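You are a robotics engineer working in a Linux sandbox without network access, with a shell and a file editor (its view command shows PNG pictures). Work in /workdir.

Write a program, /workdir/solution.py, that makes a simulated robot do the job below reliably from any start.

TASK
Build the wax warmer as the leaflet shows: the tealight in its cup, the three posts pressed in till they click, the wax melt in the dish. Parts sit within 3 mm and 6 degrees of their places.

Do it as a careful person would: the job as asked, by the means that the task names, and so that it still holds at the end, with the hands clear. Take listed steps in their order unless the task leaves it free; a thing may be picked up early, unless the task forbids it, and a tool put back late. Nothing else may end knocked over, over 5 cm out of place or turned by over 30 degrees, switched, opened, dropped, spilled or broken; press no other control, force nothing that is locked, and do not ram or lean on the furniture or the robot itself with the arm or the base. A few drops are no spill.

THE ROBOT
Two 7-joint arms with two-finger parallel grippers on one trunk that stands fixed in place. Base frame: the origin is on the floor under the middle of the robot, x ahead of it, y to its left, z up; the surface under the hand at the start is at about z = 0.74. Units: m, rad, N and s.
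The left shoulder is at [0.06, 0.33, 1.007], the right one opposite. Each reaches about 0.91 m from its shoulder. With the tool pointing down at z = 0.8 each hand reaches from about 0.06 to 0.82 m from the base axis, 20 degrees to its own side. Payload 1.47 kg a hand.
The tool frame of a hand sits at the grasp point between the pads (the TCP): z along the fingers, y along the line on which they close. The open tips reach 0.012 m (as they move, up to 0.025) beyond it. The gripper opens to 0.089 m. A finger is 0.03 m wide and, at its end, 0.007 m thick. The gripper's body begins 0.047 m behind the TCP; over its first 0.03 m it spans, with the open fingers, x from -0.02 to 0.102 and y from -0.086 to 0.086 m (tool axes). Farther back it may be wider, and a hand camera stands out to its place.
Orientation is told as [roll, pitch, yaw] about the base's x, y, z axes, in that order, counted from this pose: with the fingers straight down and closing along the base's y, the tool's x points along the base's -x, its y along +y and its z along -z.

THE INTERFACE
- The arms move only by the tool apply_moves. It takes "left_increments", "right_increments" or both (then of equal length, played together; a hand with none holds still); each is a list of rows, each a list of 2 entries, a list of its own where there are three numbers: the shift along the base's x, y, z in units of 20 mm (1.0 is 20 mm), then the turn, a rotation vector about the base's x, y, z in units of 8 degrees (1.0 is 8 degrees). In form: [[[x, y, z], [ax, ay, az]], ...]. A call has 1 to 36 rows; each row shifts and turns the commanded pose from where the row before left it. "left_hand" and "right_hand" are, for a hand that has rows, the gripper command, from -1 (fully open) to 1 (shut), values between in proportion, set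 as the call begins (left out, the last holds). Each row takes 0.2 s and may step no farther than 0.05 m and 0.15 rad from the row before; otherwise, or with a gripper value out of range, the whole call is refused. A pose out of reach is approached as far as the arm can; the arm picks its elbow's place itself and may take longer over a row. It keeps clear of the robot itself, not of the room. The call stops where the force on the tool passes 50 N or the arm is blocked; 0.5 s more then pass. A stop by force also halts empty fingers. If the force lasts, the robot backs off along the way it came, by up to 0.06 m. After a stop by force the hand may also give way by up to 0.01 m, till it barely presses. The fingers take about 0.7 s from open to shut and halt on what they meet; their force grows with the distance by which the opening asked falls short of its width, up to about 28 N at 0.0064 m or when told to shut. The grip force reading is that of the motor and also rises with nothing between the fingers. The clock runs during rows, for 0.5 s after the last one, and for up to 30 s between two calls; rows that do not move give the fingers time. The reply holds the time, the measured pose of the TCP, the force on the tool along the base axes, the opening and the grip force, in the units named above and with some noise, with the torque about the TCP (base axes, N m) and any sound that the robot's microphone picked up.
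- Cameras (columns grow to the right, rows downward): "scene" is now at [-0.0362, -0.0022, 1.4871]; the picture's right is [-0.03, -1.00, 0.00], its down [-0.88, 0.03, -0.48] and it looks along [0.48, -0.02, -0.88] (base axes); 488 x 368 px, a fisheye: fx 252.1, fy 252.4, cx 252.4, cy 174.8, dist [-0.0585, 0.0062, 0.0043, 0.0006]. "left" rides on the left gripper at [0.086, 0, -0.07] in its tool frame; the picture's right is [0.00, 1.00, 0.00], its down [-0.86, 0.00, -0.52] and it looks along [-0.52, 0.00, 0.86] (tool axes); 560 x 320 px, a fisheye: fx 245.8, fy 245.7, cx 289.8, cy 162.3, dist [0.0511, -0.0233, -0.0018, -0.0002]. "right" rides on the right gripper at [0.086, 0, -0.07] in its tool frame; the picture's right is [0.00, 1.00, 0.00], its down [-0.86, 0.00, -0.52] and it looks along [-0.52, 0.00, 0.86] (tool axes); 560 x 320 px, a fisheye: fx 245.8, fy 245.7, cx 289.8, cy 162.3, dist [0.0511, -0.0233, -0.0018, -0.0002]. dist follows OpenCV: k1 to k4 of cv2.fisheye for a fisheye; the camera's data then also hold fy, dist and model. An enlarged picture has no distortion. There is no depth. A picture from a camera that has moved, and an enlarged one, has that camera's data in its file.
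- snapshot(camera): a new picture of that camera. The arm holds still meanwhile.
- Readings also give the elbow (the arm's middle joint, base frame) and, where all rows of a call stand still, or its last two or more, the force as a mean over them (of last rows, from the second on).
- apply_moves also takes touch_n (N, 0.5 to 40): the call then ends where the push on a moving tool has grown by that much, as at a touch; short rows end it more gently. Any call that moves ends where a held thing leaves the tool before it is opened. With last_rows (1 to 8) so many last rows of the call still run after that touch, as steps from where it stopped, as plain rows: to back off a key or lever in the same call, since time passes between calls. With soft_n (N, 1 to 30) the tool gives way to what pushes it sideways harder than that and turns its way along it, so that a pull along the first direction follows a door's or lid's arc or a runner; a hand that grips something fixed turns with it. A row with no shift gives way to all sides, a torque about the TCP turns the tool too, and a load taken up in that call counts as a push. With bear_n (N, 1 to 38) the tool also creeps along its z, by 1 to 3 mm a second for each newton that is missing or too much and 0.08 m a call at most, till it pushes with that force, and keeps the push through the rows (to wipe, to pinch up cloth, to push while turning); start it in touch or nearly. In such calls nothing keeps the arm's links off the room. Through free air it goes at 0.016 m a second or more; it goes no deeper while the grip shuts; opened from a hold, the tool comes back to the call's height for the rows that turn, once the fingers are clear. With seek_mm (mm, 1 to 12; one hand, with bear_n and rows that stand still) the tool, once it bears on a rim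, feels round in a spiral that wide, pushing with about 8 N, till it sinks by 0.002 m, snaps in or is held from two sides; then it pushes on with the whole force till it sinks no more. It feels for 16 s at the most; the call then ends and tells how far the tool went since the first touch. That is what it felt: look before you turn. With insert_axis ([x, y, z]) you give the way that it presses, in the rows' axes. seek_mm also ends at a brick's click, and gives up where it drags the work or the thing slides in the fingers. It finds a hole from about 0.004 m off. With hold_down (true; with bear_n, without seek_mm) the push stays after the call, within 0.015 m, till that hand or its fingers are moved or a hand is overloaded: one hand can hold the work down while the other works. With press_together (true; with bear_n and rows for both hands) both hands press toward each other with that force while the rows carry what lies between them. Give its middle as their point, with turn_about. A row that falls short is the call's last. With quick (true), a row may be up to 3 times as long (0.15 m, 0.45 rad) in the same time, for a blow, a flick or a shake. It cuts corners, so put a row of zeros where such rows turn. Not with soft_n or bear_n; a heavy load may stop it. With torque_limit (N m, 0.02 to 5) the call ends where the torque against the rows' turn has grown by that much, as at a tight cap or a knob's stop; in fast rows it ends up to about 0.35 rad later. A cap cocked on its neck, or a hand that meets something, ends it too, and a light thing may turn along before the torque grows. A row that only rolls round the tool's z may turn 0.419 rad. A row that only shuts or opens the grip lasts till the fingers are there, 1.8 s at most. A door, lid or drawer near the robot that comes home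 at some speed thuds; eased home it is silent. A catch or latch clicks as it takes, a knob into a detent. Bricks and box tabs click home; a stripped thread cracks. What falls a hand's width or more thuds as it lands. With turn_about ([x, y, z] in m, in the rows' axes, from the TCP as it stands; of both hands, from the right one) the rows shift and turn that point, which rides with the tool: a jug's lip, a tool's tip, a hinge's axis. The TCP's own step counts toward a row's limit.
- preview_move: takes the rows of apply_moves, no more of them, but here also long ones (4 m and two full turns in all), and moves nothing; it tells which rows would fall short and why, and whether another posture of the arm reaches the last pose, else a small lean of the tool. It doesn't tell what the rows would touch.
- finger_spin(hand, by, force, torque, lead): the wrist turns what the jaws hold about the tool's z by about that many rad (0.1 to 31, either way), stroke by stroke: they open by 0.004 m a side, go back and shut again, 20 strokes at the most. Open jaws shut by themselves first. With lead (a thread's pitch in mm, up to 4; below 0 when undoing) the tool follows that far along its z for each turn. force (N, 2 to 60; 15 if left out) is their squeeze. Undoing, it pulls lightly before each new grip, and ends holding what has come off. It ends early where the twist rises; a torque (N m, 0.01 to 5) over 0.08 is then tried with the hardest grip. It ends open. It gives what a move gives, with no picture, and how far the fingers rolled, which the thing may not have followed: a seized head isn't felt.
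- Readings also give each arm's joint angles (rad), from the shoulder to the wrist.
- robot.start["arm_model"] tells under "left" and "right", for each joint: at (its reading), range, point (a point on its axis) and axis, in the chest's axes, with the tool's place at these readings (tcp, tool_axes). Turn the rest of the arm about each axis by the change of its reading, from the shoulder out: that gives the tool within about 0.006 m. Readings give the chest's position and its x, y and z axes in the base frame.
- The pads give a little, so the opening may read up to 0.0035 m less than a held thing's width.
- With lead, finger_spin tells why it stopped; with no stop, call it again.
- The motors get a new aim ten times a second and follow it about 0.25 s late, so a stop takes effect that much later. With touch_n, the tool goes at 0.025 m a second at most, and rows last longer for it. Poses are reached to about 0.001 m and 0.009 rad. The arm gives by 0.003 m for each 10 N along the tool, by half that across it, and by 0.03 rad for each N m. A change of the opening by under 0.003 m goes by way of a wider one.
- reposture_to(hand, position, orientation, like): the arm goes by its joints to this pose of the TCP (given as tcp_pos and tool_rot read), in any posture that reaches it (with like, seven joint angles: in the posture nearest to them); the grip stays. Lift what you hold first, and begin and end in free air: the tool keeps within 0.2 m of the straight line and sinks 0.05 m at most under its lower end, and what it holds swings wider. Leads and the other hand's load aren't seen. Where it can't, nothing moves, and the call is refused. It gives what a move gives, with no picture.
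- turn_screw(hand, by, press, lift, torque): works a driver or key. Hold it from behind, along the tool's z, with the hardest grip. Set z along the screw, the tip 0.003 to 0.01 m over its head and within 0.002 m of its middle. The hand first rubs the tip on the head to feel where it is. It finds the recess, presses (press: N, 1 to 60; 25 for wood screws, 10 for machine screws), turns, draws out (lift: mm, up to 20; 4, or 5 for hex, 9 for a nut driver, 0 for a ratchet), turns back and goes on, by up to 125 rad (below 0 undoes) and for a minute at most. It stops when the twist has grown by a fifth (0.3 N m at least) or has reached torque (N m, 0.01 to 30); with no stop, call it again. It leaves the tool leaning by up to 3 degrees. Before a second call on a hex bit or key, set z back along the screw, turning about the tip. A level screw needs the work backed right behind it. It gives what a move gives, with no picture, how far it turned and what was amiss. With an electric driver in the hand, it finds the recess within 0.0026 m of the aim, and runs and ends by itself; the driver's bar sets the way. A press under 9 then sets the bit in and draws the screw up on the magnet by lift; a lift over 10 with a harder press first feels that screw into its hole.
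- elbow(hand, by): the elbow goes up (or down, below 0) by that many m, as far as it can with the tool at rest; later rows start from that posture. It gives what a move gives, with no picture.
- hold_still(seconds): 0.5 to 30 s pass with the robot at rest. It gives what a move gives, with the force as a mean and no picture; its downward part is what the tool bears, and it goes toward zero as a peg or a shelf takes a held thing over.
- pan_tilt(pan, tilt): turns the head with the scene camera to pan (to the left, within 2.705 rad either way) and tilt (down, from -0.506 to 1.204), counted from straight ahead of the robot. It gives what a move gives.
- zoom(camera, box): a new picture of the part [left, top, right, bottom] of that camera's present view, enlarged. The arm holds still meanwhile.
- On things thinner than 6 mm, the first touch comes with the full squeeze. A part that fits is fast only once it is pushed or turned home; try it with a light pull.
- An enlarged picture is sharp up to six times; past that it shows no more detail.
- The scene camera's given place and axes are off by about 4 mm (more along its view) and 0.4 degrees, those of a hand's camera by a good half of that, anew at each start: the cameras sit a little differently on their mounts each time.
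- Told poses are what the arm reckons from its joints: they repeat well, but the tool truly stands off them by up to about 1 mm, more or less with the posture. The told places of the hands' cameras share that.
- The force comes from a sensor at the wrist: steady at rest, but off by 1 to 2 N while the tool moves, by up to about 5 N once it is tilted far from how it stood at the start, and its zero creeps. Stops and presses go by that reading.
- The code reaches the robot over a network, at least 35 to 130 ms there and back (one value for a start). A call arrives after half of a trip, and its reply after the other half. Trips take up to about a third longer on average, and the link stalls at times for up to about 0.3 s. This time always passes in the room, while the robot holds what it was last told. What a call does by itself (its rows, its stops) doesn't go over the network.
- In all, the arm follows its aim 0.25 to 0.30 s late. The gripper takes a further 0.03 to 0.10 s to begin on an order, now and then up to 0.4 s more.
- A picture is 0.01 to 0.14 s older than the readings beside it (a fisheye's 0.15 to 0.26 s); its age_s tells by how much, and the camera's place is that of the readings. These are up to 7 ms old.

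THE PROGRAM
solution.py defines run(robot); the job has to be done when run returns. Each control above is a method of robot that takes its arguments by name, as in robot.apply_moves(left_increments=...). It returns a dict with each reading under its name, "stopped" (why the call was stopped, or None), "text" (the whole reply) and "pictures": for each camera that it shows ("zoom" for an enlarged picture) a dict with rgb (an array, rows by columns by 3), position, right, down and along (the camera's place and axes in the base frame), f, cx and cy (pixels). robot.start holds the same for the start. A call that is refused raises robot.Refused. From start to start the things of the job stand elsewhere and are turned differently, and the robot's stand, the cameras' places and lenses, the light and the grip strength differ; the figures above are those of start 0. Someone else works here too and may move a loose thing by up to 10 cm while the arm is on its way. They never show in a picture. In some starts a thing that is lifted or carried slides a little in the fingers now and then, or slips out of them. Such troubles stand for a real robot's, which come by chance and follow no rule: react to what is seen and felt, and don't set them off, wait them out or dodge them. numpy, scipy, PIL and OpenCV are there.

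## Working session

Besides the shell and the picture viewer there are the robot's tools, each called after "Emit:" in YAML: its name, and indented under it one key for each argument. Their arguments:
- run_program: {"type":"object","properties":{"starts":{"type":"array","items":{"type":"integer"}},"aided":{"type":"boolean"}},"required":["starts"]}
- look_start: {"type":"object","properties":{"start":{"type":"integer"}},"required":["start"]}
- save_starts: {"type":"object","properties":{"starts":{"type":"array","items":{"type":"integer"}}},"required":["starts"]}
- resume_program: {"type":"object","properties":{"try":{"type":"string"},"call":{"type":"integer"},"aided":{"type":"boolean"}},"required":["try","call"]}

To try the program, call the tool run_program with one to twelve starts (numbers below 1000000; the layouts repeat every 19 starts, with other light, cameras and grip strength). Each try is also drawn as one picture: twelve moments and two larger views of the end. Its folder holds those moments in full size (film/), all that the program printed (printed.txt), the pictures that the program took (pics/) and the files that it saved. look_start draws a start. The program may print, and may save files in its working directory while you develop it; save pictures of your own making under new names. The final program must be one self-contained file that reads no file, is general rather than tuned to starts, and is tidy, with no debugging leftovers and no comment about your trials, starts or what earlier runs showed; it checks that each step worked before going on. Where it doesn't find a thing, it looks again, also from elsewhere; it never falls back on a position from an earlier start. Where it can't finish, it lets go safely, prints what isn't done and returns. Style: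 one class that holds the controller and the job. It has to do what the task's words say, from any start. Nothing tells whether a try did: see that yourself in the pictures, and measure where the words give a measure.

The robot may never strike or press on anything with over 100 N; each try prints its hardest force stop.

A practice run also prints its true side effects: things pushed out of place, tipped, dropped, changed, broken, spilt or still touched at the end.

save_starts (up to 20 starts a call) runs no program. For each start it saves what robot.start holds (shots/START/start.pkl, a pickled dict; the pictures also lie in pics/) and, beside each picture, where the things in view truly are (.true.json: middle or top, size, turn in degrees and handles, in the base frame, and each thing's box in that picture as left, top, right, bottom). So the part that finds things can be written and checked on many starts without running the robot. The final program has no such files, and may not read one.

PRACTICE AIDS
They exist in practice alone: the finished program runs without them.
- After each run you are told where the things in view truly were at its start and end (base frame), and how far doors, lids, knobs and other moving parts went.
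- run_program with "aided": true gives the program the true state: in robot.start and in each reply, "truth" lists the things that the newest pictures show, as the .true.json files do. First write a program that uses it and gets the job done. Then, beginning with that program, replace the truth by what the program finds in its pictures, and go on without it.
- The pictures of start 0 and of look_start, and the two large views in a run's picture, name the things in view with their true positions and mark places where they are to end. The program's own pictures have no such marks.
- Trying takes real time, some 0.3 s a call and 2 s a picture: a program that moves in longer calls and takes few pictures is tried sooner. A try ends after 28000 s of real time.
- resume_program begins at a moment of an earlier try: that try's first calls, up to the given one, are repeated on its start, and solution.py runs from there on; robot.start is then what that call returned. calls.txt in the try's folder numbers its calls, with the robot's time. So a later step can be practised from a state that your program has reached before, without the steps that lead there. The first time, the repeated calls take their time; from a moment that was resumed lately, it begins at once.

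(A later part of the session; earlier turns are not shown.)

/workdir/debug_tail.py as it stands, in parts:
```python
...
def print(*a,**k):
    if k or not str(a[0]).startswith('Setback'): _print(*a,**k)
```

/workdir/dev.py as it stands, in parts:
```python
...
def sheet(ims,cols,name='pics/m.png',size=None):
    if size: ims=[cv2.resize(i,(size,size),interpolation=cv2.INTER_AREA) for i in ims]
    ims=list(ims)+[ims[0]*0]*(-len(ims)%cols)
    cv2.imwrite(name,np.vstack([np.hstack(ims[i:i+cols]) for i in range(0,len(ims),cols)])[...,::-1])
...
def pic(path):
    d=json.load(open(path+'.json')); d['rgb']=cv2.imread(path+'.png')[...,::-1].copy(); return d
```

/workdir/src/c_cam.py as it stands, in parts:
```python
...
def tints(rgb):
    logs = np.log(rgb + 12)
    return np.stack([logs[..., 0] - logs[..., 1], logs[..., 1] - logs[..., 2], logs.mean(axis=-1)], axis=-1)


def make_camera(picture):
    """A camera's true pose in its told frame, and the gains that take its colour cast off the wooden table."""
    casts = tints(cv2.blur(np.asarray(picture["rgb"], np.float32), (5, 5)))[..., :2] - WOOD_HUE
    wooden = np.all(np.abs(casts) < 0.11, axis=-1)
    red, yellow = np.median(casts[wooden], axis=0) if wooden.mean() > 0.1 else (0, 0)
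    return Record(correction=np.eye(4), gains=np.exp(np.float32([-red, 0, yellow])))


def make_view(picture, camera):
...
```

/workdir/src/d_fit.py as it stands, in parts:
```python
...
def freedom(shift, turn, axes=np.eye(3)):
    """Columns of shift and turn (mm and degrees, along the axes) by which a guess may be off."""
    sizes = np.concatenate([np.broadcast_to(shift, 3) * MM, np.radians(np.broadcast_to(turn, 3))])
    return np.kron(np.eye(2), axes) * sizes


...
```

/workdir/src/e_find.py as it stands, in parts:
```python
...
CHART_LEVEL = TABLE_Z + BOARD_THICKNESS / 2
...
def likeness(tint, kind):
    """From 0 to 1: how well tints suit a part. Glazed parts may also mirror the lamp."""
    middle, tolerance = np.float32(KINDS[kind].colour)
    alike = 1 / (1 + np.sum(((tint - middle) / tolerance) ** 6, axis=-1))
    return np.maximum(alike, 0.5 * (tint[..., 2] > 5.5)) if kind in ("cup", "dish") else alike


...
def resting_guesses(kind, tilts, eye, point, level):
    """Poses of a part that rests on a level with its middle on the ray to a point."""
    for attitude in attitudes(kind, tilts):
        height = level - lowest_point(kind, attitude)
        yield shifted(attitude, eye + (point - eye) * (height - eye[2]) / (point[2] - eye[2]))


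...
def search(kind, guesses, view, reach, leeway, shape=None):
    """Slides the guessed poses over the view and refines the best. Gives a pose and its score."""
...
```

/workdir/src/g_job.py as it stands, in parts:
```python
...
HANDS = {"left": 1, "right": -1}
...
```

Emit:
run_program:
  starts: [266,267,268,269,270,271,272,273,274,275]
  aided: true

```text
start 266: the program ran to its end; ended at 768 s after 372 calls; force stops 0; side effects: none; picture: runs/042_start266/film.png
truly, at the start (base frame, m): warmer base middle [0.655, -0.103, 0.76], turned -94.0 degrees; amber candle cup middle [0.505, -0.095, 0.747], turned -131.0 degrees; white tealight middle [0.765, -0.175, 0.752], turned -157.0 degrees; three-armed ring middle [0.471, 0.113, 0.745], turned -80.0 degrees; melt dish middle [0.728, -0.25, 0.761], turned 161.0 degrees; flower wax melt middle [0.533, -0.288, 0.749], turned -140.0 degrees; brass post middle [0.737, 0.165, 0.794], turned 90.0 degrees; brass post middle [0.737, 0.105, 0.794], turned 90.0 degrees; brass post middle [0.737, 0.045, 0.794], turned 90.0 degrees; post board middle [0.675, 0.105, 0.754], turned -90.0 degrees; dish board middle [0.675, -0.335, 0.744], turned -90.0 degrees
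truly, at the end (base frame, m): warmer base middle [0.655, -0.103, 0.76], turned -94.0 degrees; amber candle cup middle [0.654, -0.102, 0.773], turned -137.0 degrees; white tealight middle [0.654, -0.102, 0.782], turned -79.0 degrees; three-armed ring middle [0.666, -0.103, 0.849], turned -94.0 degrees; melt dish middle [0.656, -0.102, 0.859], turned 175.0 degrees; flower wax melt middle [0.655, -0.102, 0.867], turned -94.0 degrees; brass post middle [0.63, -0.139, 0.812], turned 56.0 degrees; brass post middle [0.636, -0.063, 0.812], turned 71.0 degrees; brass post middle [0.698, -0.106, 0.812], turned 86.0 degrees; teal t-shirt middle [0.673, 0.434, 0.79], its own corners (two of the hem, then the upper outer ends) [[0.772, 0.391, 0.746], [0.74, 0.41, 0.745], [0.77, 0.474, 0.775], [0.77, 0.459, 0.748]], the middle of its top edge [0.615, 0.456, 0.822], 12% lying open; washing basket middle [0.67, 0.44, 0.782], turned -90.0 degrees; dish board middle [0.675, -0.335, 0.744], turned -90.0 degrees
The wax warmer is built and all three posts clicked.

start 267: the program ran to its end; ended at 1058 s after 489 calls; force stops 0; side effects: none; picture: runs/042_start267/film.png
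truly, at the start (base frame, m): warmer base middle [0.563, -0.018, 0.76], turned 57.0 degrees; amber candle cup middle [0.597, -0.157, 0.756], turned -135.0 degrees; white tealight middle [0.72, -0.347, 0.757], turned 46.0 degrees; three-armed ring middle [0.574, 0.192, 0.754], turned -61.0 degrees; melt dish middle [0.422, -0.228, 0.752], turned -124.0 degrees; flower wax melt middle [0.577, -0.324, 0.758], turned -24.0 degrees; brass post middle [0.687, 0.265, 0.794], turned 90.0 degrees; brass post middle [0.687, 0.205, 0.794], turned 90.0 degrees; brass post middle [0.687, 0.145, 0.794], turned 90.0 degrees; teal t-shirt middle [0.623, 0.534, 0.79], its own corners (two of the hem, then the upper outer ends) [[0.722, 0.491, 0.746], [0.69, 0.51, 0.745], [0.72, 0.574, 0.775], [0.72, 0.559, 0.748]], the middle of its top edge [0.564, 0.556, 0.822], 12% lying open; washing basket middle [0.62, 0.54, 0.782], turned -90.0 degrees; dish board middle [0.625, -0.235, 0.744], turned -90.0 degrees
truly, at the end (base frame, m): warmer base middle [0.563, -0.018, 0.76], turned 57.0 degrees; amber candle cup middle [0.563, -0.018, 0.773], turned -104.0 degrees; white tealight middle [0.563, -0.018, 0.782], turned 85.0 degrees; three-armed ring middle [0.562, -0.03, 0.849], turned 177.0 degrees; melt dish middle [0.563, -0.018, 0.859], turned -88.0 degrees; flower wax melt middle [0.564, -0.017, 0.867], turned -93.0 degrees; brass post middle [0.526, 0.006, 0.812], turned 57.0 degrees; brass post middle [0.561, -0.062, 0.812], turned 72.0 degrees; brass post middle [0.602, 0.002, 0.812], turned 72.0 degrees; teal t-shirt middle [0.623, 0.534, 0.79], its own corners (two of the hem, then the upper outer ends) [[0.722, 0.491, 0.746], [0.69, 0.51, 0.745], [0.72, 0.574, 0.775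], [0.72, 0.559, 0.748]], the middle of its top edge [0.564, 0.556, 0.822], 12% lying open; washing basket middle [0.62, 0.54, 0.782], turned -90.0 degrees; folded teal t-shirt middle [0.679, -0.579, 0.769], turned -89.0 degrees; dish board middle [0.625, -0.235, 0.744], turned -90.0 degrees; folded teal t-shirt middle [0.696, -0.574, 0.749], turned -91.0 degrees; post board middle [0.625, 0.205, 0.754], turned -90.0 degrees
Not done: a melt isn't in place

start 268: the program ran to its end; ended at 749 s after 393 calls; force stops 0; side effects: none; picture: runs/042_start268/film.png
truly, at the start (base frame, m): warmer base middle [0.662, 0.005, 0.76], turned 89.0 degrees; amber candle cup middle [0.616, -0.121, 0.756], turned -177.0 degrees; white tealight middle [0.675, -0.265, 0.761], turned -147.0 degrees; three-armed ring middle [0.507, 0.049, 0.745], turned 94.0 degrees; melt dish middle [0.893, -0.201, 0.752], turned 34.0 degrees; flower wax melt middle [0.502, -0.273, 0.755], turned -65.0 degrees; brass post middle [0.687, 0.315, 0.794], turned 90.0 degrees; brass post middle [0.687, 0.255, 0.794], turned 90.0 degrees; brass post middle [0.687, 0.195, 0.794], turned 90.0 degrees; post board middle [0.625, 0.255, 0.754], turned -90.0 degrees; folded teal t-shirt middle [0.679, -0.529, 0.769], turned -89.0 degrees
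truly, at the end (base frame, m): warmer base middle [0.662, 0.005, 0.76], turned 89.0 degrees; amber candle cup middle [0.662, 0.005, 0.773], turned -29.0 degrees; white tealight middle [0.663, 0.005, 0.782], turned -132.0 degrees; three-armed ring middle [0.651, 0.005, 0.849], turned 89.0 degrees; melt dish middle [0.663, 0.005, 0.859], turned 61.0 degrees; flower wax melt middle [0.662, 0.006, 0.867], turned -16.0 degrees; brass post middle [0.618, 0.006, 0.812], turned 75.0 degrees; brass post middle [0.683, -0.033, 0.812], turned 74.0 degrees; brass post middle [0.684, 0.043, 0.812], turned 74.0 degrees; teal t-shirt middle [0.623, 0.584, 0.79], its own corners (two of the hem, then the upper outer ends) [[0.722, 0.541, 0.746], [0.69, 0.56, 0.745], [0.72, 0.624, 0.775], [0.72, 0.609, 0.748]], the middle of its top edge [0.564, 0.606, 0.822], 12% lying open; folded teal t-shirt middle [0.679, -0.529, 0.769], turned -89.0 degrees; washing basket middle [0.62, 0.59, 0.782], turned -90.0 degrees; folded teal t-shirt middle [0.696, -0.524, 0.749], turned -91.0 degrees; post board middle [0.625, 0.255, 0.754], turned -90.0 degrees; dish board middle [0.599, -0.207, 0.744], turned -75.0 degrees
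The wax warmer is built and all three posts clicked.

start 269: the program ran to its end; ended at 838 s after 420 calls; force stops 0; side effects: none; picture: runs/042_start269/film.png
truly, at the start (base frame, m): warmer base middle [0.621, 0.005, 0.76], turned -98.0 degrees; amber candle cup middle [0.464, -0.068, 0.747], turned -118.0 degrees; white tealight middle [0.603, -0.116, 0.752], turned -108.0 degrees; three-armed ring middle [0.517, 0.185, 0.752], turned 32.0 degrees; melt dish middle [0.704, -0.319, 0.761], turned -57.0 degrees; flower wax melt middle [0.684, -0.233, 0.758], turned -168.0 degrees; brass post middle [0.687, 0.265, 0.794], turned 90.0 degrees; brass post middle [0.687, 0.205, 0.794], turned 90.0 degrees; brass post middle [0.687, 0.145, 0.794], turned 90.0 degrees; dish board middle [0.64, -0.246, 0.744], turned -92.0 degrees; post board middle [0.625, 0.205, 0.754], turned -90.0 degrees
truly, at the end (base frame, m): warmer base middle [0.621, 0.005, 0.76], turned -98.0 degrees; amber candle cup middle [0.621, 0.006, 0.773], turned -164.0 degrees; white tealight middle [0.622, 0.005, 0.782], turned -112.0 degrees; three-armed ring middle [0.614, -0.004, 0.849], turned 141.0 degrees; melt dish middle [0.622, 0.004, 0.859], turned 105.0 degrees; flower wax melt middle [0.621, 0.005, 0.867], turned 126.0 degrees; brass post middle [0.594, -0.03, 0.812], turned 40.0 degrees; brass post middle [0.605, 0.046, 0.812], turned 81.0 degrees; brass post middle [0.665, -0.002, 0.812], turned 66.0 degrees; teal t-shirt middle [0.623, 0.534, 0.79], its own corners (two of the hem, then the upper outer ends) [[0.722, 0.491, 0.746], [0.69, 0.51, 0.745], [0.72, 0.574, 0.775], [0.72, 0.559, 0.748]], the middle of its top edge [0.564, 0.556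, 0.822], 12% lying open; washing basket middle [0.62, 0.54, 0.782], turned -90.0 degrees; folded teal t-shirt middle [0.679, -0.579, 0.769], turned -89.0 degrees; dish board middle [0.64, -0.248, 0.744], turned -92.0 degrees; folded teal t-shirt middle [0.696, -0.574, 0.749], turned -91.0 degrees; post board middle [0.625, 0.205, 0.754], turned -90.0 degrees
The wax warmer is built and all three posts clicked.

start 270: the program ran to its end; ended at 659 s after 349 calls; force stops 0; side effects: none; picture: runs/042_start270/film.png
truly, at the start (base frame, m): warmer base middle [0.742, -0.137, 0.76], turned 1.0 degrees; amber candle cup middle [0.559, -0.314, 0.753], turned -81.0 degrees; white tealight middle [0.527, -0.15, 0.752], turned 159.0 degrees; three-armed ring middle [0.591, 0.017, 0.754], turned -17.0 degrees; melt dish middle [0.568, -0.45, 0.753], turned -105.0 degrees; flower wax melt middle [0.683, -0.457, 0.749], turned 67.0 degrees; brass post middle [0.737, 0.165, 0.794], turned 90.0 degrees; brass post middle [0.737, 0.105, 0.794], turned 90.0 degrees; brass post middle [0.737, 0.045, 0.794], turned 90.0 degrees; teal t-shirt middle [0.673, 0.434, 0.79], its own corners (two of the hem, then the upper outer ends) [[0.772, 0.391, 0.746], [0.74, 0.41, 0.745], [0.77, 0.474, 0.775], [0.77, 0.459, 0.748]], the middle of its top edge [0.615, 0.456, 0.822], 12% lying open; washing basket middle [0.67, 0.44, 0.782], turned -90.0 degrees; dish board middle [0.675, -0.335, 0.744], turned -90.0 degrees
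truly, at the end (base frame, m): warmer base middle [0.742, -0.137, 0.76], turned 1.0 degrees; amber candle cup middle [0.743, -0.137, 0.773], turned -12.0 degrees; white tealight middle [0.743, -0.136, 0.782], turned 131.0 degrees; three-armed ring middle [0.742, -0.125, 0.849], turned 0.0 degrees; melt dish middle [0.743, -0.136, 0.859], turned -73.0 degrees; flower wax melt middle [0.743, -0.137, 0.867], turned 105.0 degrees; brass post middle [0.704, -0.159, 0.812], turned 90.0 degrees; brass post middle [0.742, -0.093, 0.812], turned 90.0 degrees; brass post middle [0.78, -0.158, 0.812], turned 63.0 degrees; teal t-shirt middle [0.673, 0.434, 0.79], its own corners (two of the hem, then the upper outer ends) [[0.772, 0.391, 0.746], [0.74, 0.41, 0.745], [0.77, 0.474, 0.775], [0.77, 0.459, 0.748]], the middle of its top edge [0.615, 0.456, 0.822], 12% lying open; washing basket middle [0.67, 0.44, 0.782], turned -90.0 degrees; dish board middle [0.675, -0.335, 0.744], turned -90.0 degrees
The wax warmer is built and all three posts clicked.

start 271: the program ran to its end; ended at 748 s after 370 calls; force stops 0; side effects: none; picture: runs/042_start271/film.png
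truly, at the start (base frame, m): warmer base middle [0.456, 0.028, 0.76], turned -24.0 degrees; amber candle cup middle [0.458, -0.278, 0.753], turned -63.0 degrees; white tealight middle [0.556, -0.214, 0.761], turned -161.0 degrees; three-armed ring middle [0.489, 0.255, 0.754], turned -17.0 degrees; melt dish middle [0.642, -0.21, 0.761], turned -100.0 degrees; flower wax melt middle [0.627, 0.037, 0.749], turned 15.0 degrees; brass post middle [0.637, 0.315, 0.794], turned 90.0 degrees; brass post middle [0.637, 0.255, 0.794], turned 90.0 degrees; brass post middle [0.637, 0.195, 0.794], turned 90.0 degrees; post board middle [0.575, 0.255, 0.754], turned -90.0 degrees; dish board middle [0.57, -0.197, 0.744], turned -88.0 degrees; teal t-shirt middle [0.573, 0.584, 0.79], its own corners (two of the hem, then the upper outer ends) [[0.672, 0.541, 0.746], [0.64, 0.56, 0.745], [0.67, 0.624, 0.775], [0.67, 0.609, 0.748]], the middle of its top edge [0.514, 0.606, 0.822], 12% lying open; washing basket middle [0.57, 0.59, 0.782], turned -90.0 degrees; wax warmer leaflet middle [0.803, -0.038, 0.873], turned -94.0 degrees
truly, at the end (base frame, m): warmer base middle [0.455, 0.028, 0.76], turned -24.0 degrees; amber candle cup middle [0.456, 0.029, 0.773], turned -10.0 degrees; white tealight middle [0.457, 0.028, 0.782], turned -132.0 degrees; three-armed ring middle [0.463, 0.019, 0.849], turned -144.0 degrees; melt dish middle [0.456, 0.028, 0.859], turned -97.0 degrees; flower wax melt middle [0.456, 0.027, 0.867], turned 5.0 degrees; brass post middle [0.412, 0.023, 0.812], turned 52.0 degrees; brass post middle [0.473, 0.068, 0.812], turned 51.0 degrees; brass post middle [0.482, -0.007, 0.812], turned 67.0 degrees; teal t-shirt middle [0.573, 0.584, 0.79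], its own corners (two of the hem, then the upper outer ends) [[0.672, 0.541, 0.746], [0.64, 0.56, 0.745], [0.67, 0.624, 0.775], [0.67, 0.609, 0.748]], the middle of its top edge [0.514, 0.606, 0.822], 12% lying open; folded teal t-shirt middle [0.629, -0.529, 0.769], turned -89.0 degrees; washing basket middle [0.57, 0.59, 0.782], turned -90.0 degrees; folded teal t-shirt middle [0.646, -0.524, 0.749], turned -91.0 degrees; post board middle [0.575, 0.255, 0.754], turned -90.0 degrees; dish board middle [0.571, -0.197, 0.744], turned -88.0 degrees
The wax warmer is built and all three posts clicked.

start 272: the program ran to its end; ended at 728 s after 376 calls; force stops 0; side effects: none; picture: runs/042_start272/film.png
truly, at the start (base frame, m): warmer base middle [0.582, -0.036, 0.76], turned 106.0 degrees; amber candle cup middle [0.711, -0.236, 0.756], turned 138.0 degrees; white tealight middle [0.642, -0.397, 0.757], turned 90.0 degrees; three-armed ring middle [0.614, 0.192, 0.754], turned 174.0 degrees; melt dish middle [0.557, -0.181, 0.758], turned 135.0 degrees; flower wax melt middle [0.418, -0.191, 0.749], turned 78.0 degrees; brass post middle [0.687, 0.215, 0.794], turned 90.0 degrees; brass post middle [0.687, 0.155, 0.794], turned 90.0 degrees; brass post middle [0.687, 0.095, 0.794], turned 90.0 degrees; teal t-shirt middle [0.623, 0.484, 0.79], its own corners (two of the hem, then the upper outer ends) [[0.722, 0.441, 0.746], [0.69, 0.46, 0.745], [0.72, 0.524, 0.775], [0.72, 0.509, 0.748]], the middle of its top edge [0.565, 0.506, 0.822], 12% lying open; washing basket middle [0.62, 0.49, 0.782], turned -90.0 degrees; dish board middle [0.625, -0.285, 0.744], turned -90.0 degrees
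truly, at the end (base frame, m): warmer base middle [0.582, -0.036, 0.76], turned 106.0 degrees; amber candle cup middle [0.582, -0.036, 0.773], turned 152.0 degrees; white tealight middle [0.582, -0.035, 0.782], turned 65.0 degrees; three-armed ring middle [0.572, -0.04, 0.849], turned 106.0 degrees; melt dish middle [0.582, -0.037, 0.859], turned 68.0 degrees; flower wax melt middle [0.582, -0.037, 0.867], turned 90.0 degrees; brass post middle [0.54, -0.048, 0.812], turned 61.0 degrees; brass post middle [0.592, 0.007, 0.812], turned 76.0 degrees; brass post middle [0.614, -0.067, 0.812], turned 76.0 degrees; teal t-shirt middle [0.623, 0.484, 0.79], its own corners (two of the hem, then the upper outer ends) [[0.722, 0.441, 0.746], [0.69, 0.46, 0.745], [0.72, 0.524, 0.775], [0.72, 0.509, 0.748]], the middle of its top edge [0.565, 0.506, 0.822], 12% lying open; washing basket middle [0.62, 0.49, 0.782], turned -90.0 degrees; dish board middle [0.625, -0.285, 0.744], turned -90.0 degrees; folded teal t-shirt middle [0.679, -0.629, 0.769], turned -89.0 degrees; folded teal t-shirt middle [0.696, -0.624, 0.749], turned -91.0 degrees; post board middle [0.625, 0.155, 0.754], turned -90.0 degrees
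The wax warmer is built and all three posts clicked.

start 273: the program ran to its end; ended at 678 s after 376 calls; force stops 0; side effects: none; picture: runs/042_start273/film.png
truly, at the start (base frame, m): warmer base middle [0.572, 0.077, 0.76], turned -97.0 degrees; amber candle cup middle [0.557, -0.094, 0.756], turned -76.0 degrees; white tealight middle [0.528, -0.224, 0.761], turned 46.0 degrees; three-armed ring middle [0.385, 0.19, 0.745], turned 77.0 degrees; melt dish middle [0.396, -0.051, 0.752], turned 149.0 degrees; flower wax melt middle [0.439, -0.132, 0.749], turned 44.0 degrees; brass post middle [0.637, 0.365, 0.794], turned 90.0 degrees; brass post middle [0.637, 0.305, 0.794], turned 90.0 degrees; brass post middle [0.637, 0.245, 0.794], turned 90.0 degrees; post board middle [0.575, 0.305, 0.754], turned -90.0 degrees; dish board middle [0.575, -0.135, 0.744], turned -90.0 degrees
truly, at the end (base frame, m): warmer base middle [0.572, 0.077, 0.76], turned -97.0 degrees; amber candle cup middle [0.572, 0.077, 0.773], turned -39.0 degrees; white tealight middle [0.571, 0.078, 0.782], turned 83.0 degrees; three-armed ring middle [0.567, 0.086, 0.849], turned 24.0 degrees; melt dish middle [0.572, 0.076, 0.859], turned 170.0 degrees; flower wax melt middle [0.572, 0.076, 0.867], turned 84.0 degrees; brass post middle [0.546, 0.041, 0.812], turned 47.0 degrees; brass post middle [0.554, 0.117, 0.812], turned 68.0 degrees; brass post middle [0.615, 0.072, 0.812], turned 84.0 degrees; folded teal t-shirt middle [0.629, -0.479, 0.769], turned -89.0 degrees; folded teal t-shirt middle [0.646, -0.474, 0.749], turned -91.0 degrees; post board middle [0.575, 0.305, 0.754], turned -90.0 degrees; teal t-shirt middle [0.573, 0.634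, 0.79], its own corners (two of the hem, then the upper outer ends) [[0.673, 0.591, 0.746], [0.64, 0.609, 0.745], [0.67, 0.674, 0.775], [0.67, 0.659, 0.748]], the middle of its top edge [0.515, 0.656, 0.822], 12% lying open; washing basket middle [0.57, 0.64, 0.782], turned -90.0 degrees; dish board middle [0.575, -0.135, 0.744], turned -90.0 degrees
The wax warmer is built and all three posts clicked.

start 274: the program ran to its end; ended at 797 s after 377 calls; force stops 0; side effects: none; picture: runs/042_start274/film.png
truly, at the start (base frame, m): warmer base middle [0.461, 0.006, 0.76], turned -10.0 degrees; amber candle cup middle [0.643, -0.287, 0.756], turned -172.0 degrees; white tealight middle [0.557, -0.354, 0.761], turned -125.0 degrees; three-armed ring middle [0.499, 0.219, 0.75], turned 62.0 degrees; melt dish middle [0.727, -0.337, 0.761], turned -46.0 degrees; flower wax melt middle [0.67, -0.09, 0.749], turned -131.0 degrees; brass post middle [0.687, 0.265, 0.794], turned 90.0 degrees; brass post middle [0.687, 0.205, 0.794], turned 90.0 degrees; brass post middle [0.687, 0.145, 0.794], turned 90.0 degrees; dish board middle [0.626, -0.279, 0.744], turned -88.0 degrees; teal t-shirt middle [0.623, 0.534, 0.79], its own corners (two of the hem, then the upper outer ends) [[0.722, 0.491, 0.746], [0.69, 0.51, 0.745], [0.72, 0.574, 0.775], [0.72, 0.559, 0.748]], the middle of its top edge [0.564, 0.556, 0.822], 12% lying open; washing basket middle [0.62, 0.54, 0.782], turned -90.0 degrees; folded teal t-shirt middle [0.679, -0.579, 0.769], turned -89.0 degrees; wax warmer leaflet middle [0.885, -0.007, 0.873], turned -96.0 degrees; folded teal t-shirt middle [0.696, -0.574, 0.749], turned -91.0 degrees
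truly, at the end (base frame, m): warmer base middle [0.461, 0.005, 0.76], turned -10.0 degrees; amber candle cup middle [0.461, 0.004, 0.773], turned -139.0 degrees; white tealight middle [0.461, 0.005, 0.782], turned -87.0 degrees; three-armed ring middle [0.464, 0.016, 0.849], turned -10.0 degrees; melt dish middle [0.462, 0.005, 0.859], turned -10.0 degrees; flower wax melt middle [0.462, 0.006, 0.867], turned -100.0 degrees; brass post middle [0.419, -0.01, 0.812], turned 50.0 degrees; brass post middle [0.469, 0.048, 0.812], turned 65.0 degrees; brass post middle [0.494, -0.023, 0.812], turned 64.0 degrees; teal t-shirt middle [0.623, 0.534, 0.79], its own corners (two of the hem, then the upper outer ends) [[0.722, 0.491, 0.746], [0.69, 0.51, 0.745], [0.72, 0.574, 0.775], [0.72, 0.559, 0.748]], the middle of its top edge [0.564, 0.556, 0.822], 12% lying open; washing basket middle [0.62, 0.54, 0.782], turned -90.0 degrees; dish board middle [0.626, -0.279, 0.744], turned -88.0 degrees; folded teal t-shirt middle [0.679, -0.579, 0.769], turned -89.0 degrees; folded teal t-shirt middle [0.696, -0.574, 0.749], turned -91.0 degrees; post board middle [0.625, 0.205, 0.754], turned -90.0 degrees
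The wax warmer is built and all three posts clicked.

start 275: the program ran to its end; ended at 767 s after 378 calls; force stops 0; side effects: none; picture: runs/042_start275/film.png
truly, at the start (base frame, m): warmer base middle [0.656, -0.048, 0.76], turned -106.0 degrees; amber candle cup middle [0.732, -0.296, 0.756], turned -178.0 degrees; white tealight middle [0.739, -0.378, 0.759], turned -54.0 degrees; three-armed ring middle [0.508, 0.102, 0.75], turned -108.0 degrees; melt dish middle [0.527, -0.161, 0.752], turned -107.0 degrees; flower wax melt middle [0.468, -0.372, 0.749], turned 40.0 degrees; brass post middle [0.687, 0.215, 0.794], turned 90.0 degrees; brass post middle [0.687, 0.155, 0.794], turned 90.0 degrees; brass post middle [0.687, 0.095, 0.794], turned 90.0 degrees; post board middle [0.625, 0.155, 0.754], turned -90.0 degrees; dish board middle [0.628, -0.29, 0.744], turned -89.0 degrees; teal t-shirt middle [0.623, 0.484, 0.79], its own corners (two of the hem, then the upper outer ends) [[0.722, 0.441, 0.746], [0.69, 0.46, 0.745], [0.72, 0.524, 0.775], [0.72, 0.509, 0.748]], the middle of its top edge [0.565, 0.506, 0.822], 12% lying open
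truly, at the end (base frame, m): warmer base middle [0.656, -0.048, 0.76], turned -106.0 degrees; amber candle cup middle [0.656, -0.048, 0.773], turned 120.0 degrees; white tealight middle [0.657, -0.048, 0.782], turned -71.0 degrees; three-armed ring middle [0.654, -0.038, 0.849], turned 14.0 degrees; melt dish middle [0.658, -0.048, 0.859], turned -111.0 degrees; flower wax melt middle [0.657, -0.049, 0.867], turned 73.0 degrees; brass post middle [0.625, -0.079, 0.812], turned 60.0 degrees; brass post middle [0.645, -0.006, 0.812], turned 74.0 degrees; brass post middle [0.699, -0.06, 0.812], turned 90.0 degrees; teal t-shirt middle [0.623, 0.484, 0.79], its own corners (two of the hem, then the upper outer ends) [[0.722, 0.441, 0.746], [0.69, 0.46, 0.745], [0.72, 0.524, 0.775], [0.72, 0.509, 0.748]], the middle of its top edge [0.565, 0.506, 0.822], 12% lying open; washing basket middle [0.62, 0.49, 0.782], turned -90.0 degrees; dish board middle [0.628, -0.29, 0.744], turned -89.0 degrees; folded teal t-shirt middle [0.679, -0.629, 0.769], turned -89.0 degrees; folded teal t-shirt middle [0.696, -0.624, 0.749], turned -91.0 degrees; post board middle [0.625, 0.155, 0.754], turned -90.0 degrees
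The wax warmer is built and all three posts clicked.
```

```bash
cd /workdir; grep -E 'DROP|SETBACK|CAPPED|HARNESS|CRASH|VERDICT' runs/042_*/log.txt | grep -v 'SETBACK drop' | sed 's/runs.042_start//; s/.log.txt//; s/array//' | cut -c1-120 | awk -F: '{if($1!=p){printf "\n%s: ",$1;p=$1}; $1=""; printf "%s;",$0}' | sed 's/  */ /g'; echo; grep -n -A60 'DROP melt' runs/042_start267/log.txt | cut -c1-170
```

```text
266: 184s c36 DROP cup 2 9 [(([-150., 8., 7.]), 0)]; 309s c86 DROP tealight 6 8 [(([ 37., -27., 46.]), 27)]; 315s c91 SETBACK the tealight isn't in its seat; 644s c224 DROP ring 7 19 [(([-112., 133., 11.]), 7)]; 816s c273 DROP dish 5 13 [(([ 57., -114., 14.]), 3)]; 924s c323 DROP melt 10 17 [(([-44., -68., 10.]), 0)]; 929s c328 SETBACK the melt isn't in its seat; 1126s c372 VERDICT OK cu 1.4,-0,0 te 1.4,0,0 ri 0.0,0,0 di 1.4,0,0 me 1.0,0,0 po -0.2,0,0 po 0.3,0,0 po -0.9,0,0 t 7;
267: 149s c35 DROP cup 1 9 [(([ 35., -139., 16.]), 0)]; 272s c84 DROP tealight 4 20 [(([ 138., -289., 21.]), 0)]; 712s c236 DROP ring 11 14 [(([53., 89., 5.]), 0)]; 724s c243 SETBACK the ring isn't in its seat; 993s c296 DROP dish 10 17 [(([-60., -89., 12.]), 0)]; 999s c301 SETBACK the dish isn't in its seat; 1088s c346 DROP melt 13 20 [(([ 7., -80., 9.]), 180)]; 1094s c351 SETBACK the melt isn't in its seat; 1236s c395 SETBACK the melt isn't in its seat; 1255s c407 SETBACK the melt isn't in its seat; 1383s c486 SETBACK the melt isn't in its seat; 1386s c489 VERDICT FAIL cu 0.0,-0,0 te 0.0,0,0 ri 1.0,0,0 di 0.0,0,0 me 1.4,0,180 po 0.1,0,0 po 0.0,0,0 po -0.2,0,0 ;
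268: 132s c35 DROP cup 6 10 [(([-25., -71., 23.]), 58)]; 142s c42 SETBACK the cup isn't in its seat; 272s c94 DROP tealight 5 15 [(([ 8., -195., 21.]), 0)]; 601s c234 DROP ring 5 12 [(([-126., 34., 5.]), 0)]; 644s c252 SETBACK stopped in row 6 (left hand) the held thing left the tool; the commanded pose is now the measured; 763s c300 DROP dish 2 18 [(([ 231., -198., 12.]), 0)]; 886s c359 DROP melt 5 21 [(([-143., -224., 17.]), 0)]; 950s c393 VERDICT OK cu 0.0,-0,0 te 1.0,0,0 ri 0.0,0,0 di 1.0,0,0 me 1.0,0,0 po 0.0,0,0 po -0.6,0,0 po -0.1,0,0 t 74;
269: 145s c36 DROP cup 9 11 [(([-46., -18., 41.]), 23)]; 155s c43 SETBACK the cup isn't in its seat; 268s c88 DROP tealight 5 9 [(([-12., -83., 13.]), 0)]; 281s c95 SETBACK the tealight isn't in its seat; 615s c235 DROP ring 10 19 [(([-72., 105., 15.]), 10)]; 752s c284 DROP dish 18 21 [(([ 28., -106., 12.]), 180)]; 764s c291 SETBACK the dish isn't in its seat; 988s c372 DROP melt 13 17 [(([ 51., -134., 10.]), 0)]; 997s c379 SETBACK the melt isn't in its seat; 1066s c420 VERDICT OK cu 1.0,-0,0 te 1.0,0,0 ri 0.4,0,0 di 1.4,0,0 me 0.0,0,0 po 0.2,0,0 po 0.0,0,0 po 0.6,0,0 t 837;
270: 167s c36 DROP cup 14 15 [(([-14., -9., 40.]), 20)]; 174s c41 SETBACK the cup isn't in its seat; 269s c83 DROP tealight 4 13 [(([-166., -9., 13.]), 0)]; 599s c219 SETBACK stopped in row 12 (right hand) the held thing left the tool; the commanded pose is now the measur; 767s c267 DROP dish 10 21 [(([ -83., -145., 21.]), 0)]; 868s c316 DROP melt 4 20 [(([ -52., -271., 18.]), 0)]; 927s c349 VERDICT OK cu 1.0,-0,0 te 1.4,0,0 ri 1.0,0,0 di 1.4,0,0 me 1.0,0,0 po -0.1,0,0 po 0.0,0,0 po -0.6,0,0 t 65;
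271: 107s c36 DROP cup 7 16 [(([ -3., -186., 13.]), 15)]; 231s c88 DROP tealight 4 14 [(([ 81., -199., 21.]), 0)]; 612s c227 DROP ring 12 15 [(([ 15., 112., 10.]), 8)]; 618s c232 SETBACK the ring isn't in its seat; 940s c283 DROP dish 7 19 [(([ 111., -122., 18.]), 26)]; 1027s c334 DROP melt 5 13 [(([115., 7., 9.]), 0)]; 1087s c370 VERDICT OK cu 1.4,-0,0 te 2.0,0,0 ri 1.0,0,0 di 1.0,0,0 me 1.4,0,0 po -0.7,0,0 po -0.1,0,0 po 0.2,0,0 t 7;
272: 99s c35 DROP cup 4 13 [(([ 99., -157., 16.]), 0)]; 226s c84 DROP tealight 14 18 [(([ 13., -80., 14.]), 0)]; 231s c89 SETBACK the tealight isn't in its seat; 627s c231 DROP ring 6 17 [(([ 16., 158., 15.]), 0)]; 818s c282 DROP dish 6 10 [(([-19., -76., 25.]), 49)]; 826s c287 SETBACK the dish isn't in its seat; 960s c342 DROP melt 6 16 [(([-110., -108., 9.]), 0)]; 1013s c376 VERDICT OK cu 0.0,-0,0 te 1.0,0,0 ri -0.2,0,0 di 1.0,0,0 me 1.0,0,0 po -0.3,0,0 po 0.1,0,0 po 0.6,0,0 t 7;
273: 100s c29 SETBACK the cup has moved; 158s c47 DROP cup 3 14 [(([ -8., -207., 16.]), 0)]; 268s c96 DROP tealight 5 17 [(([ -33., -228., 20.]), 0)]; 605s c235 DROP ring 7 15 [(([-117., 76., 4.]), 0)]; 733s c285 DROP dish 5 15 [(([-135., -99., 11.]), 0)]; 854s c335 DROP melt 13 16 [(([ -85., -119., 17.]), 0)]; 862s c340 SETBACK the melt isn't in its seat; 939s c376 VERDICT OK cu 0.0,-0,0 te 1.4,0,0 ri -0.7,0,0 di 1.0,0,0 me 1.0,0,0 po 0.4,0,0 po -0.1,0,0 po -0.7,0,0 t 6;
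274: 135s c36 DROP cup 5 17 [(([ 141., -230., 16.]), 0)]; 245s c85 DROP tealight 6 18 [(([ 70., -262., 21.]), 0)]; 617s c226 DROP ring 12 15 [(([ 9., 64., 28.]), 18)]; 625s c231 SETBACK the ring isn't in its seat; 947s c283 DROP dish 3 25 [(([ 250., -322., 21.]), 0)]; 1036s c333 DROP melt 14 17 [(([139., -58., 9.]), 0)]; 1046s c340 SETBACK the melt isn't in its seat; 1111s c377 VERDICT OK cu 1.0,-0,0 te 0.0,0,0 ri 0.4,0,0 di 1.0,0,0 me 1.4,0,0 po 0.6,0,0 po -0.3,0,0 po -0.7,0,0 t 7;
275: 152s c37 DROP cup 11 13 [(([ 17., -47., 33.]), 0)]; 158s c42 SETBACK the cup isn't in its seat; 264s c84 DROP tealight 16 18 [(([ 10., -44., 40.]), 0)]; 272s c89 SETBACK the tealight isn't in its seat; 618s c226 DROP ring 12 20 [(([-69., 82., 11.]), 7)]; 629s c233 SETBACK the ring isn't in its seat; 953s c287 DROP dish 3 13 [(([-115., -94., 13.]), 0)]; 976s c302 SETBACK the dish has moved; 1055s c350 DROP melt 22 23 [(([ -3., -10., 137.]), 42)]; 1061s c355 SETBACK the melt isn't in its seat; 1099s c378 VERDICT OK cu 0.0,-0,0 te 1.0,0,0 ri -0.8,0,0 di 2.0,0,0 me 1.4,0,0 po -0.2,0,0 po -0.6,0,0 po 0.6,0,0 t ;
159:1088s c346 DROP melt 13 20 [(array([  7., -80.,   9.]), 180)]
160-1090s c348 SETBACK drop
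161-1093s c350 base 0.58 | err [-0.9 -0.2 -0.9] tilt 0.1 0 yaw 0.1 v075
162-1094s c351 seated 0.06671290642761159 [ 7.6  1.8 -0.1] 5.0 | err [  1.6  82.  117.4] tilt 5.0 180 yaw -6.1 v076
163-1094s c351 SETBACK the melt isn't in its seat
164-1097s c353 inspect right melt 0.28 | err [ 24.8  50.7 120.2] tilt 26.5 180 yaw 20.7 v077
165-1100s c355 second right melt 0.18 | err [ 31.7  51.5 122.7] tilt 8.4 180 yaw -22.2 v078
166-1105s c357 inspect right melt 0.13 | err [-28.6  14.8  35.2] tilt 88.0 180 yaw -11.8 v079
167-1113s c363 spot melt 0.69 | err [ 2.9 -1.6  0.6] tilt 2.5 180 yaw 12.3
168-1117s c365 inspect right melt 0.73 | err [-0.4 -0.2  4.6] tilt 0.6 180 yaw -0.1 v080
169-1117s c365 final | err [-2.4  1.2  0.3] tilt 0.6 180 yaw -0.1
170-1196s c370 press [-0.031 -0.025  0.   ] lean 30 y [ 1. -0.  0.] tip [0.    0.008 0.014] dz 2.2 [-0.4, 0.3, 0.7]
171-1200s c372 stroke | err [-2.4  1.2  0.3] tilt 0.6 180 yaw -0.1
172-1203s c374 inspect right melt 0.75 | err [-0.2 -0.4  4.3] tilt 0.5 180 yaw -0.5 v081
173-1203s c374 final | err [-1.1 -1.9  0.3] tilt 0.5 180 yaw -0.5
174-1204s c374 plan right True 1 9.6 lean 50 50 cost 0.0
175-1207s c377 check 0.47 | err [ 0.  -1.8  0.4] tilt 0.9 180 yaw -0.4 v082
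176-1210s c379 grip 0.0328 27.6 [ 0.3  0.7 -0.8] [-0.2, 0.4, 0.5]
177-1217s c384 base 0.53 | err [-0.3 -0.9 -0.9] tilt 0.1 0 yaw -0.0 v083
178-1222s c387 sidebase 0.46 [-1.8 -1.8 -0.6]
179-1223s c387 held 0.87 1.37 -2,0,0 [0.1 0.4 4.3] | err [-0.7 -0.8  3.8] tilt 0.2 178 yaw 0.0 v084
180-1223s c387 side | err [-0.7 -0.8  3.8] tilt 0.2 178 yaw 0.0 v085
181-1228s c389 down True gap 11.9 short 0.5 [-0.3, 0.2, 0.5]
182-1234s c394 base 0.57 | err [-0.8 -0.  -0.2] tilt 0.1 0 yaw 0.1 v086
183-1236s c395 seated 0.78 [-0.7  0.  17. ] 179.2 | err [-0.4 -0.1 -1.2] tilt 179.1 180 yaw 0.4 v087
184-1236s c395 SETBACK the melt isn't in its seat
185-1238s c397 inspect right melt 0.78 | err [0.1 0.3 4.8] tilt 0.9 180 yaw 0.7 v088
186-1242s c399 second right melt 0.77 | err [-0.1  0.4  4.1] tilt 1.0 180 yaw 0.5 v089
187-1242s c399 final | err [-0.2  0.5 -1.4] tilt 179.0 180 yaw 0.5
188-1248s c402 press [ 0.001 -0.001  0.   ] lean 0 y [ 0.5   -0.866  0.   ] tip [0.    0.    0.009] dz 1.2 [0.0, 0.0, 0.7]
189-1252s c404 stroke | err [-0.2  1.5 -1.4] tilt 179.0 180 yaw 0.5
190-1254s c406 base 0.57 | err [-0.7 -0.2 -0.5] tilt 0.1 0 yaw 0.1 v090
191-1255s c407 seated 0.78 [-1.2 -0.6 16.8] 179.2 | err [-0.8  0.1 -1.7] tilt 179.1 180 yaw 0.3 v091
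192-1255s c407 SETBACK the melt isn't in its seat
193-1258s c409 inspect right melt 0.79 | err [-0.2  0.5  4.9] tilt 0.9 180 yaw 0.6 v092
194-1262s c411 second right melt 0.78 | err [-0.4  0.8  4.7] tilt 1.0 180 yaw 0.6 v093
195-1262s c411 final | err [-0.4  0.9 -0.8] tilt 179.0 180 yaw 0.6
196-1268s c411 plan right False 1 15.7 lean 41 37 cost 8.0
197-1273s c413 check 0.73 | err [-0.6  0.9 -0.2] tilt 179.1 180 yaw 0.6 v094
198-1276s c415 grip 0.0339 27.9 [-0.1  0.2 -1. ] [0.0, 0.8, 0.4]
199-1287s c422 sidebase 0.56 [-2.2 -1.1 -0.3]
200-1289s c422 held 0.49 0.87 0,0,0 [-0.9 -0.  -0.2] | err [ 0.1  0.4 -1.8] tilt 102.9 103 yaw -12.0 v095
201-1289s c422 side | err [ 0.1  0.4 -1.8] tilt 102.9 103 yaw -12.0 v096
202-1293s c424 down True gap 0.0 short -0.7 [0.4, -0.6, 3.1]
203-1307s c435 inspect left melt 0.45 | err [-3.8  0.7 -0.6] tilt 91.1 90 yaw 8.7 v097
204-1311s c437 second left melt 0.47 | err [-3.5  0.5 -0.1] tilt 92.5 90 yaw 18.9 v098
205-1311s c437 final | err [-3.7  0.2 -0.7] tilt 90.0 90 yaw 0.9
206-1311s c437 plan right False 1 11.9 lean 20 32 cost 4.0
207-1318s c442 check 0.4 | err [-5.   0.  -0.5] tilt 89.5 90 yaw 21.8 v099
208-1321s c444 grip 0.0336 28.6 [ 0.3  0.2 -0.2] [0.7, 0.0, 0.5]
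209-1332s c451 sidebase 0.55 [-2.4 -2.1 -0.6]
210-1334s c451 held 0.51 1.14 0,0,0 [0.4 0.3 0.4] | err [ 3.3 -0.1  3.1] tilt 41.4 139 yaw -14.7 v100
211-1334s c451 side | err [ 3.3 -0.1  3.1] tilt 41.4 139 yaw -14.7 v101
212-1338s c453 down True gap 0.0 short 0.4 [0.5, -0.1, 1.3]
213-1349s c462 spot melt 0.68 | err [ 1.6 -1.1  0.4] tilt 1.0 180 yaw 5.9
214-1353s c464 inspect right melt 0.73 | err [-0.2 -0.3  4.2] tilt 0.6 180 yaw -0.0 v102
215-1353s c464 final | err [-2.2 -1.3  0.3] tilt 0.6 180 yaw -0.0
216-1354s c464 plan right True 1 0.7 lean 1 0 cost 0.0
217-1358s c468 check 0.42 | err [-2.6 -1.6  0.6] tilt 1.5 180 yaw -0.1 v103
218-1360s c470 grip 0.0339 28.1 [ 0.6  0.4 -0.1] [0.2, 0.3, 0.4]
219-1367s c475 base 0.57 | err [-0.7  0.1 -0.1] tilt 0.1 0 yaw 0.1 v104
```

```bash
cd /workdir && cat > t33.py <<'EOF'
from t25 import *
def zooms(d):
    Z=[int(l.split()[0]) for l in open(d+'/calls.txt') if l.split()[-1]=='zoom' and l[0].isdigit()]
    P=sorted(glob.glob(d+'/pics/*_zoom.png'),key=lambda f:int(os.path.basename(f).split('_')[0]))
    return {c:p[:-4] for c,p in zip(Z,P)} if len(Z)==len(P) else {}
if __name__=='__main__':
    Z=zooms('runs/'+sys.argv[1]); sheet([cv2.resize(np.array(pic(Z[int(c)])['rgb'])[130:430,130:430],(400,400)) for c in sys.argv[2:]],4)
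EOF
python t33.py 042_start267 365 374 395 397 399 435 437 339
```

```text
Traceback (most recent call last):
  File "/workdir/t33.py", line 7, in <module>
    Z=zooms('runs/'+sys.argv[1]); sheet([cv2.resize(np.array(pic(Z[int(c)])['rgb'])[130:430,130:430],(400,400)) for c in sys.argv[2:]],4)
                                                                 ~^^^^^^^^
KeyError: 339
```

View /workdir/pics/m.png

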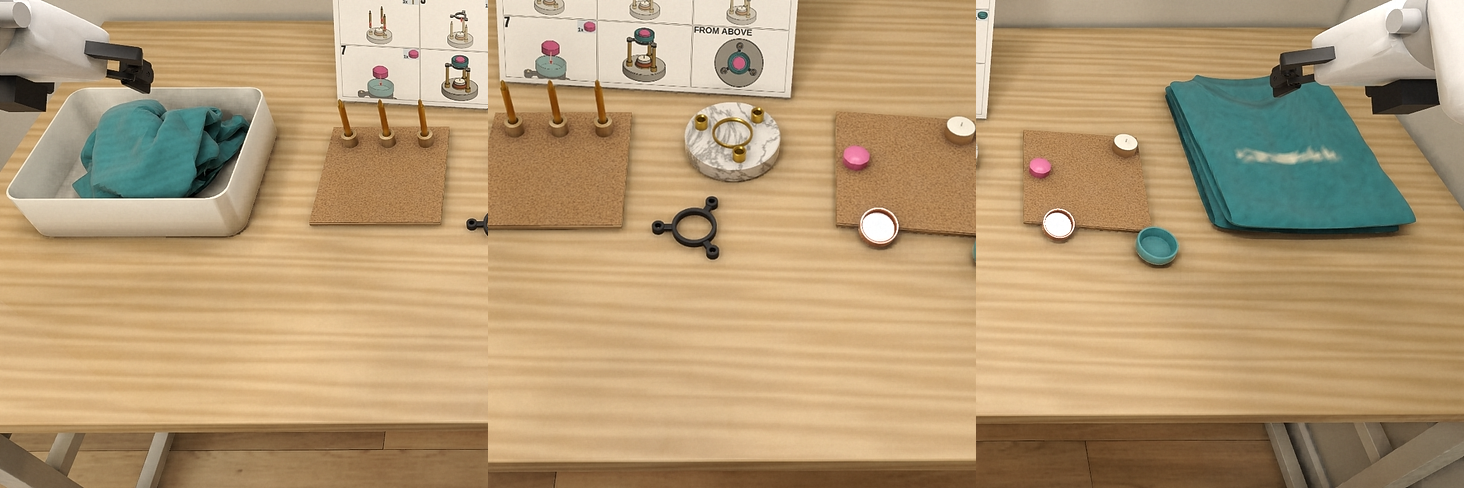

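```bash
cd /workdir && c=$(grep 'inspect.*melt' runs/042_start267/log.txt | head -1 | cut -d' ' -f2 | tr -d c); python t33.py 042_start267 365 374 395 397 399 435 437 $c
```

```text
(no output)
```

View /workdir/pics/m.png

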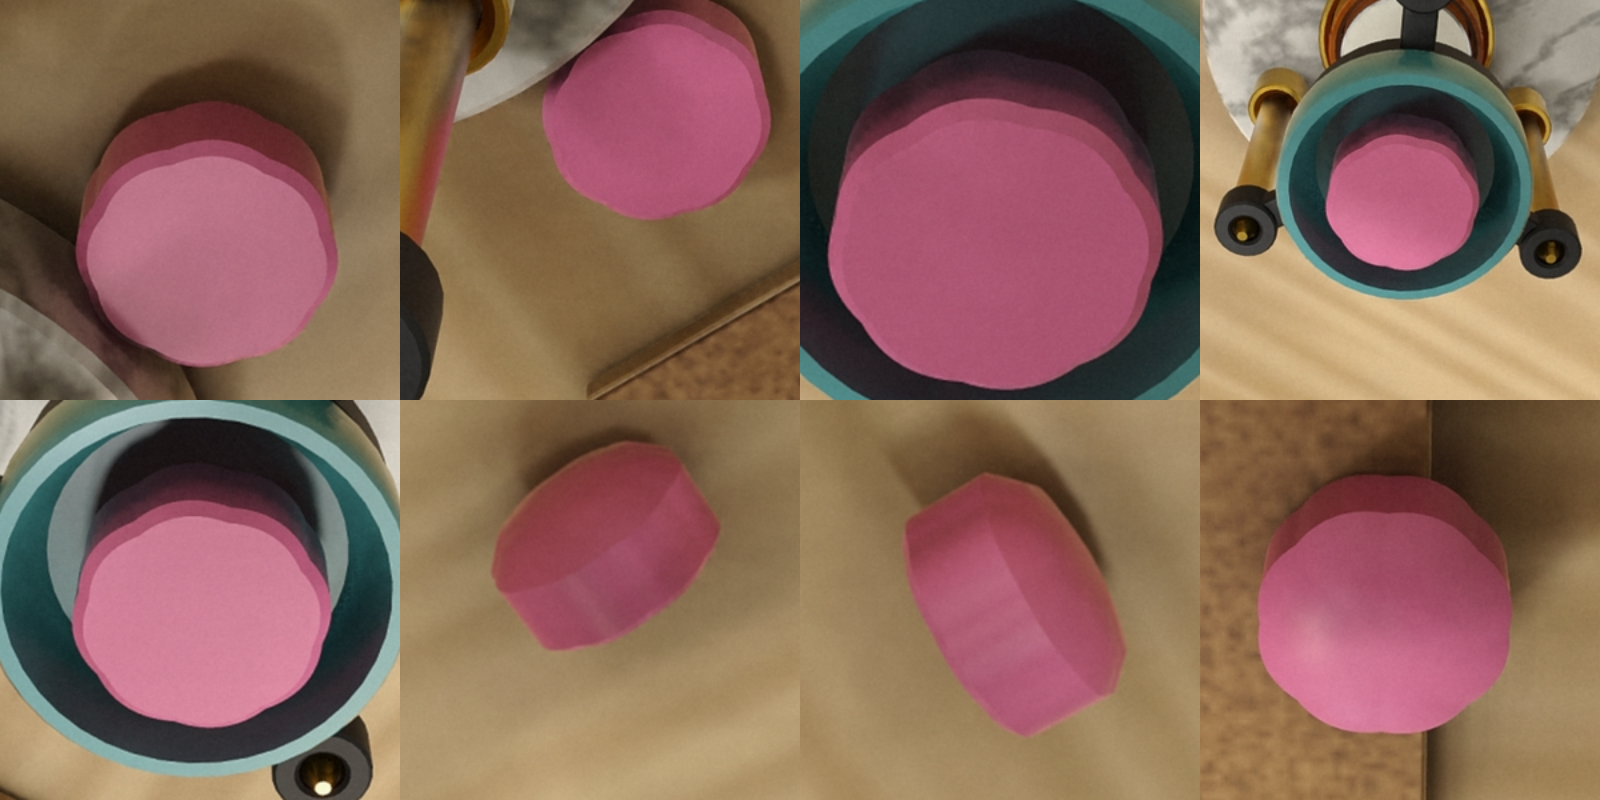

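```bash
cd /workdir && cat > t34.py <<'EOF'
from t33 import *
OUT=[]
for d in sorted(glob.glob('runs/0[234]*_start*'))[int(sys.argv[1])::2]:
    if not os.path.exists(d+'/log.txt') or not os.path.exists(d+'/calls.txt'): continue
    Z=zooms(d)
    if not Z: continue
    cams={h:make_camera(pic(d+'/pics/000_'+h)) for h in HANDS} if os.path.exists(d+'/pics/000_left.png') else None
    if not cams: continue
    hand='right'; kind=None
    for l in open(d+'/log.txt'):
        w=l.split()
        if len(w)<5: continue
        if w[2] in('inspect','second'): hand,kind=w[3],w[4]
        elif w[2]!='seated': continue
        m=re.search(r'err \[(.*?)\] tilt (\S+) (\S+)',l)
        if kind!='melt' or not m or max(abs(float(x)) for x in m[1].split())>8 or int(w[1][1:]) not in Z: continue
        v=make_view(pic(Z[int(w[1][1:])]),cams[hand]); tilt=float(m[3])
        a=cv2.GaussianBlur(likeness(tints(v.rgb),'melt'),(0,0),15); a*=np.exp(-0.5*(np.hypot(*(np.mgrid[:560,:560]-280))/250)**2)
        r,c=np.unravel_index(a.argmax(),a.shape); ray=v.frame[:3,:3]@np.append((np.array([c,r])-v.centre)/v.focal,1)
        best=None
        for level in (CHART_LEVEL,0.858):
            p=v.frame[:3,3]+ray*(level+0.01-v.frame[2,3])/ray[2]
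            if v.frame[2,3]<level+0.08: continue
            f,sc=search('melt',resting_guesses('melt',[0,15] if abs(tilt-90)>40 else [90],v.frame[:3,3],p,level),v,0.015,freedom((6,6,3),8))
            if best is None or sc>best[1]: best=(f,sc)
        OUT.append(dict(run=d,c=w[1],what=w[2],file=Z[int(w[1][1:])],cam=cams[hand],tilt=tilt,frame=best[0],score=best[1]))
pickle.dump(OUT,open(f'melt{sys.argv[1]}.pkl','wb')); print(len(OUT),sum(o['tilt']>130 for o in OUT),sum(50<o['tilt']<130 for o in OUT))
EOF
(timeout 560 python t34.py 0 & timeout 560 python t34.py 1; wait)
```

```text
130 29 4Traceback (most recent call last):
  File "/workdir/t34.py", line 24, in <module>
    f,sc=search('melt',resting_guesses('melt',[0,15] if abs(tilt-90)>40 else [90],v.frame[:3,3],p,level),v,0.015,freedom((6,6,3),8))
         ~~~~~~^^^^^^^^^^^^^^^^^^^^^^^^^^^^^^^^^^^^^^^^^^^^^^^^^^^^^^^^^^^^^^^^^^^^^^^^^^^^^^^^^^^^^^^^^^^^^^^^^^^^^^^^^^^^^^^^^^^^^
  File "/workdir/src/e_find.py", line 144, in search
    for guess in best_slid(kind, shape, guesses, view, reach):
                 ~~~~~~~~~^^^^^^^^^^^^^^^^^^^^^^^^^^^^^^^^^^^
  File "/workdir/src/e_find.py", line 134, in best_slid
    return [guess for _, guess in sorted(votes_for(kind, shape, guesses, view, reach), key=lambda entry: -entry[0])[:4]]
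                                  ~~~~~~^^^^^^^^^^^^^^^^^^^^^^^^^^^^^^^^^^^^^^^^^^^^^^^^^^^^^^^^^^^^^^^^^^^^^^^^^^^
  File "/workdir/src/e_find.py", line 125, in votes_for
    votes = (windows[layers, pixels[:, 1], pixels[:, 0]].mean(axis=0)
             ~~~~~~~^^^^^^^^^^^^^^^^^^^^^^^^^^^^^^^^^^^^
IndexError: index 50 is out of bounds for axis 1 with size 50
```

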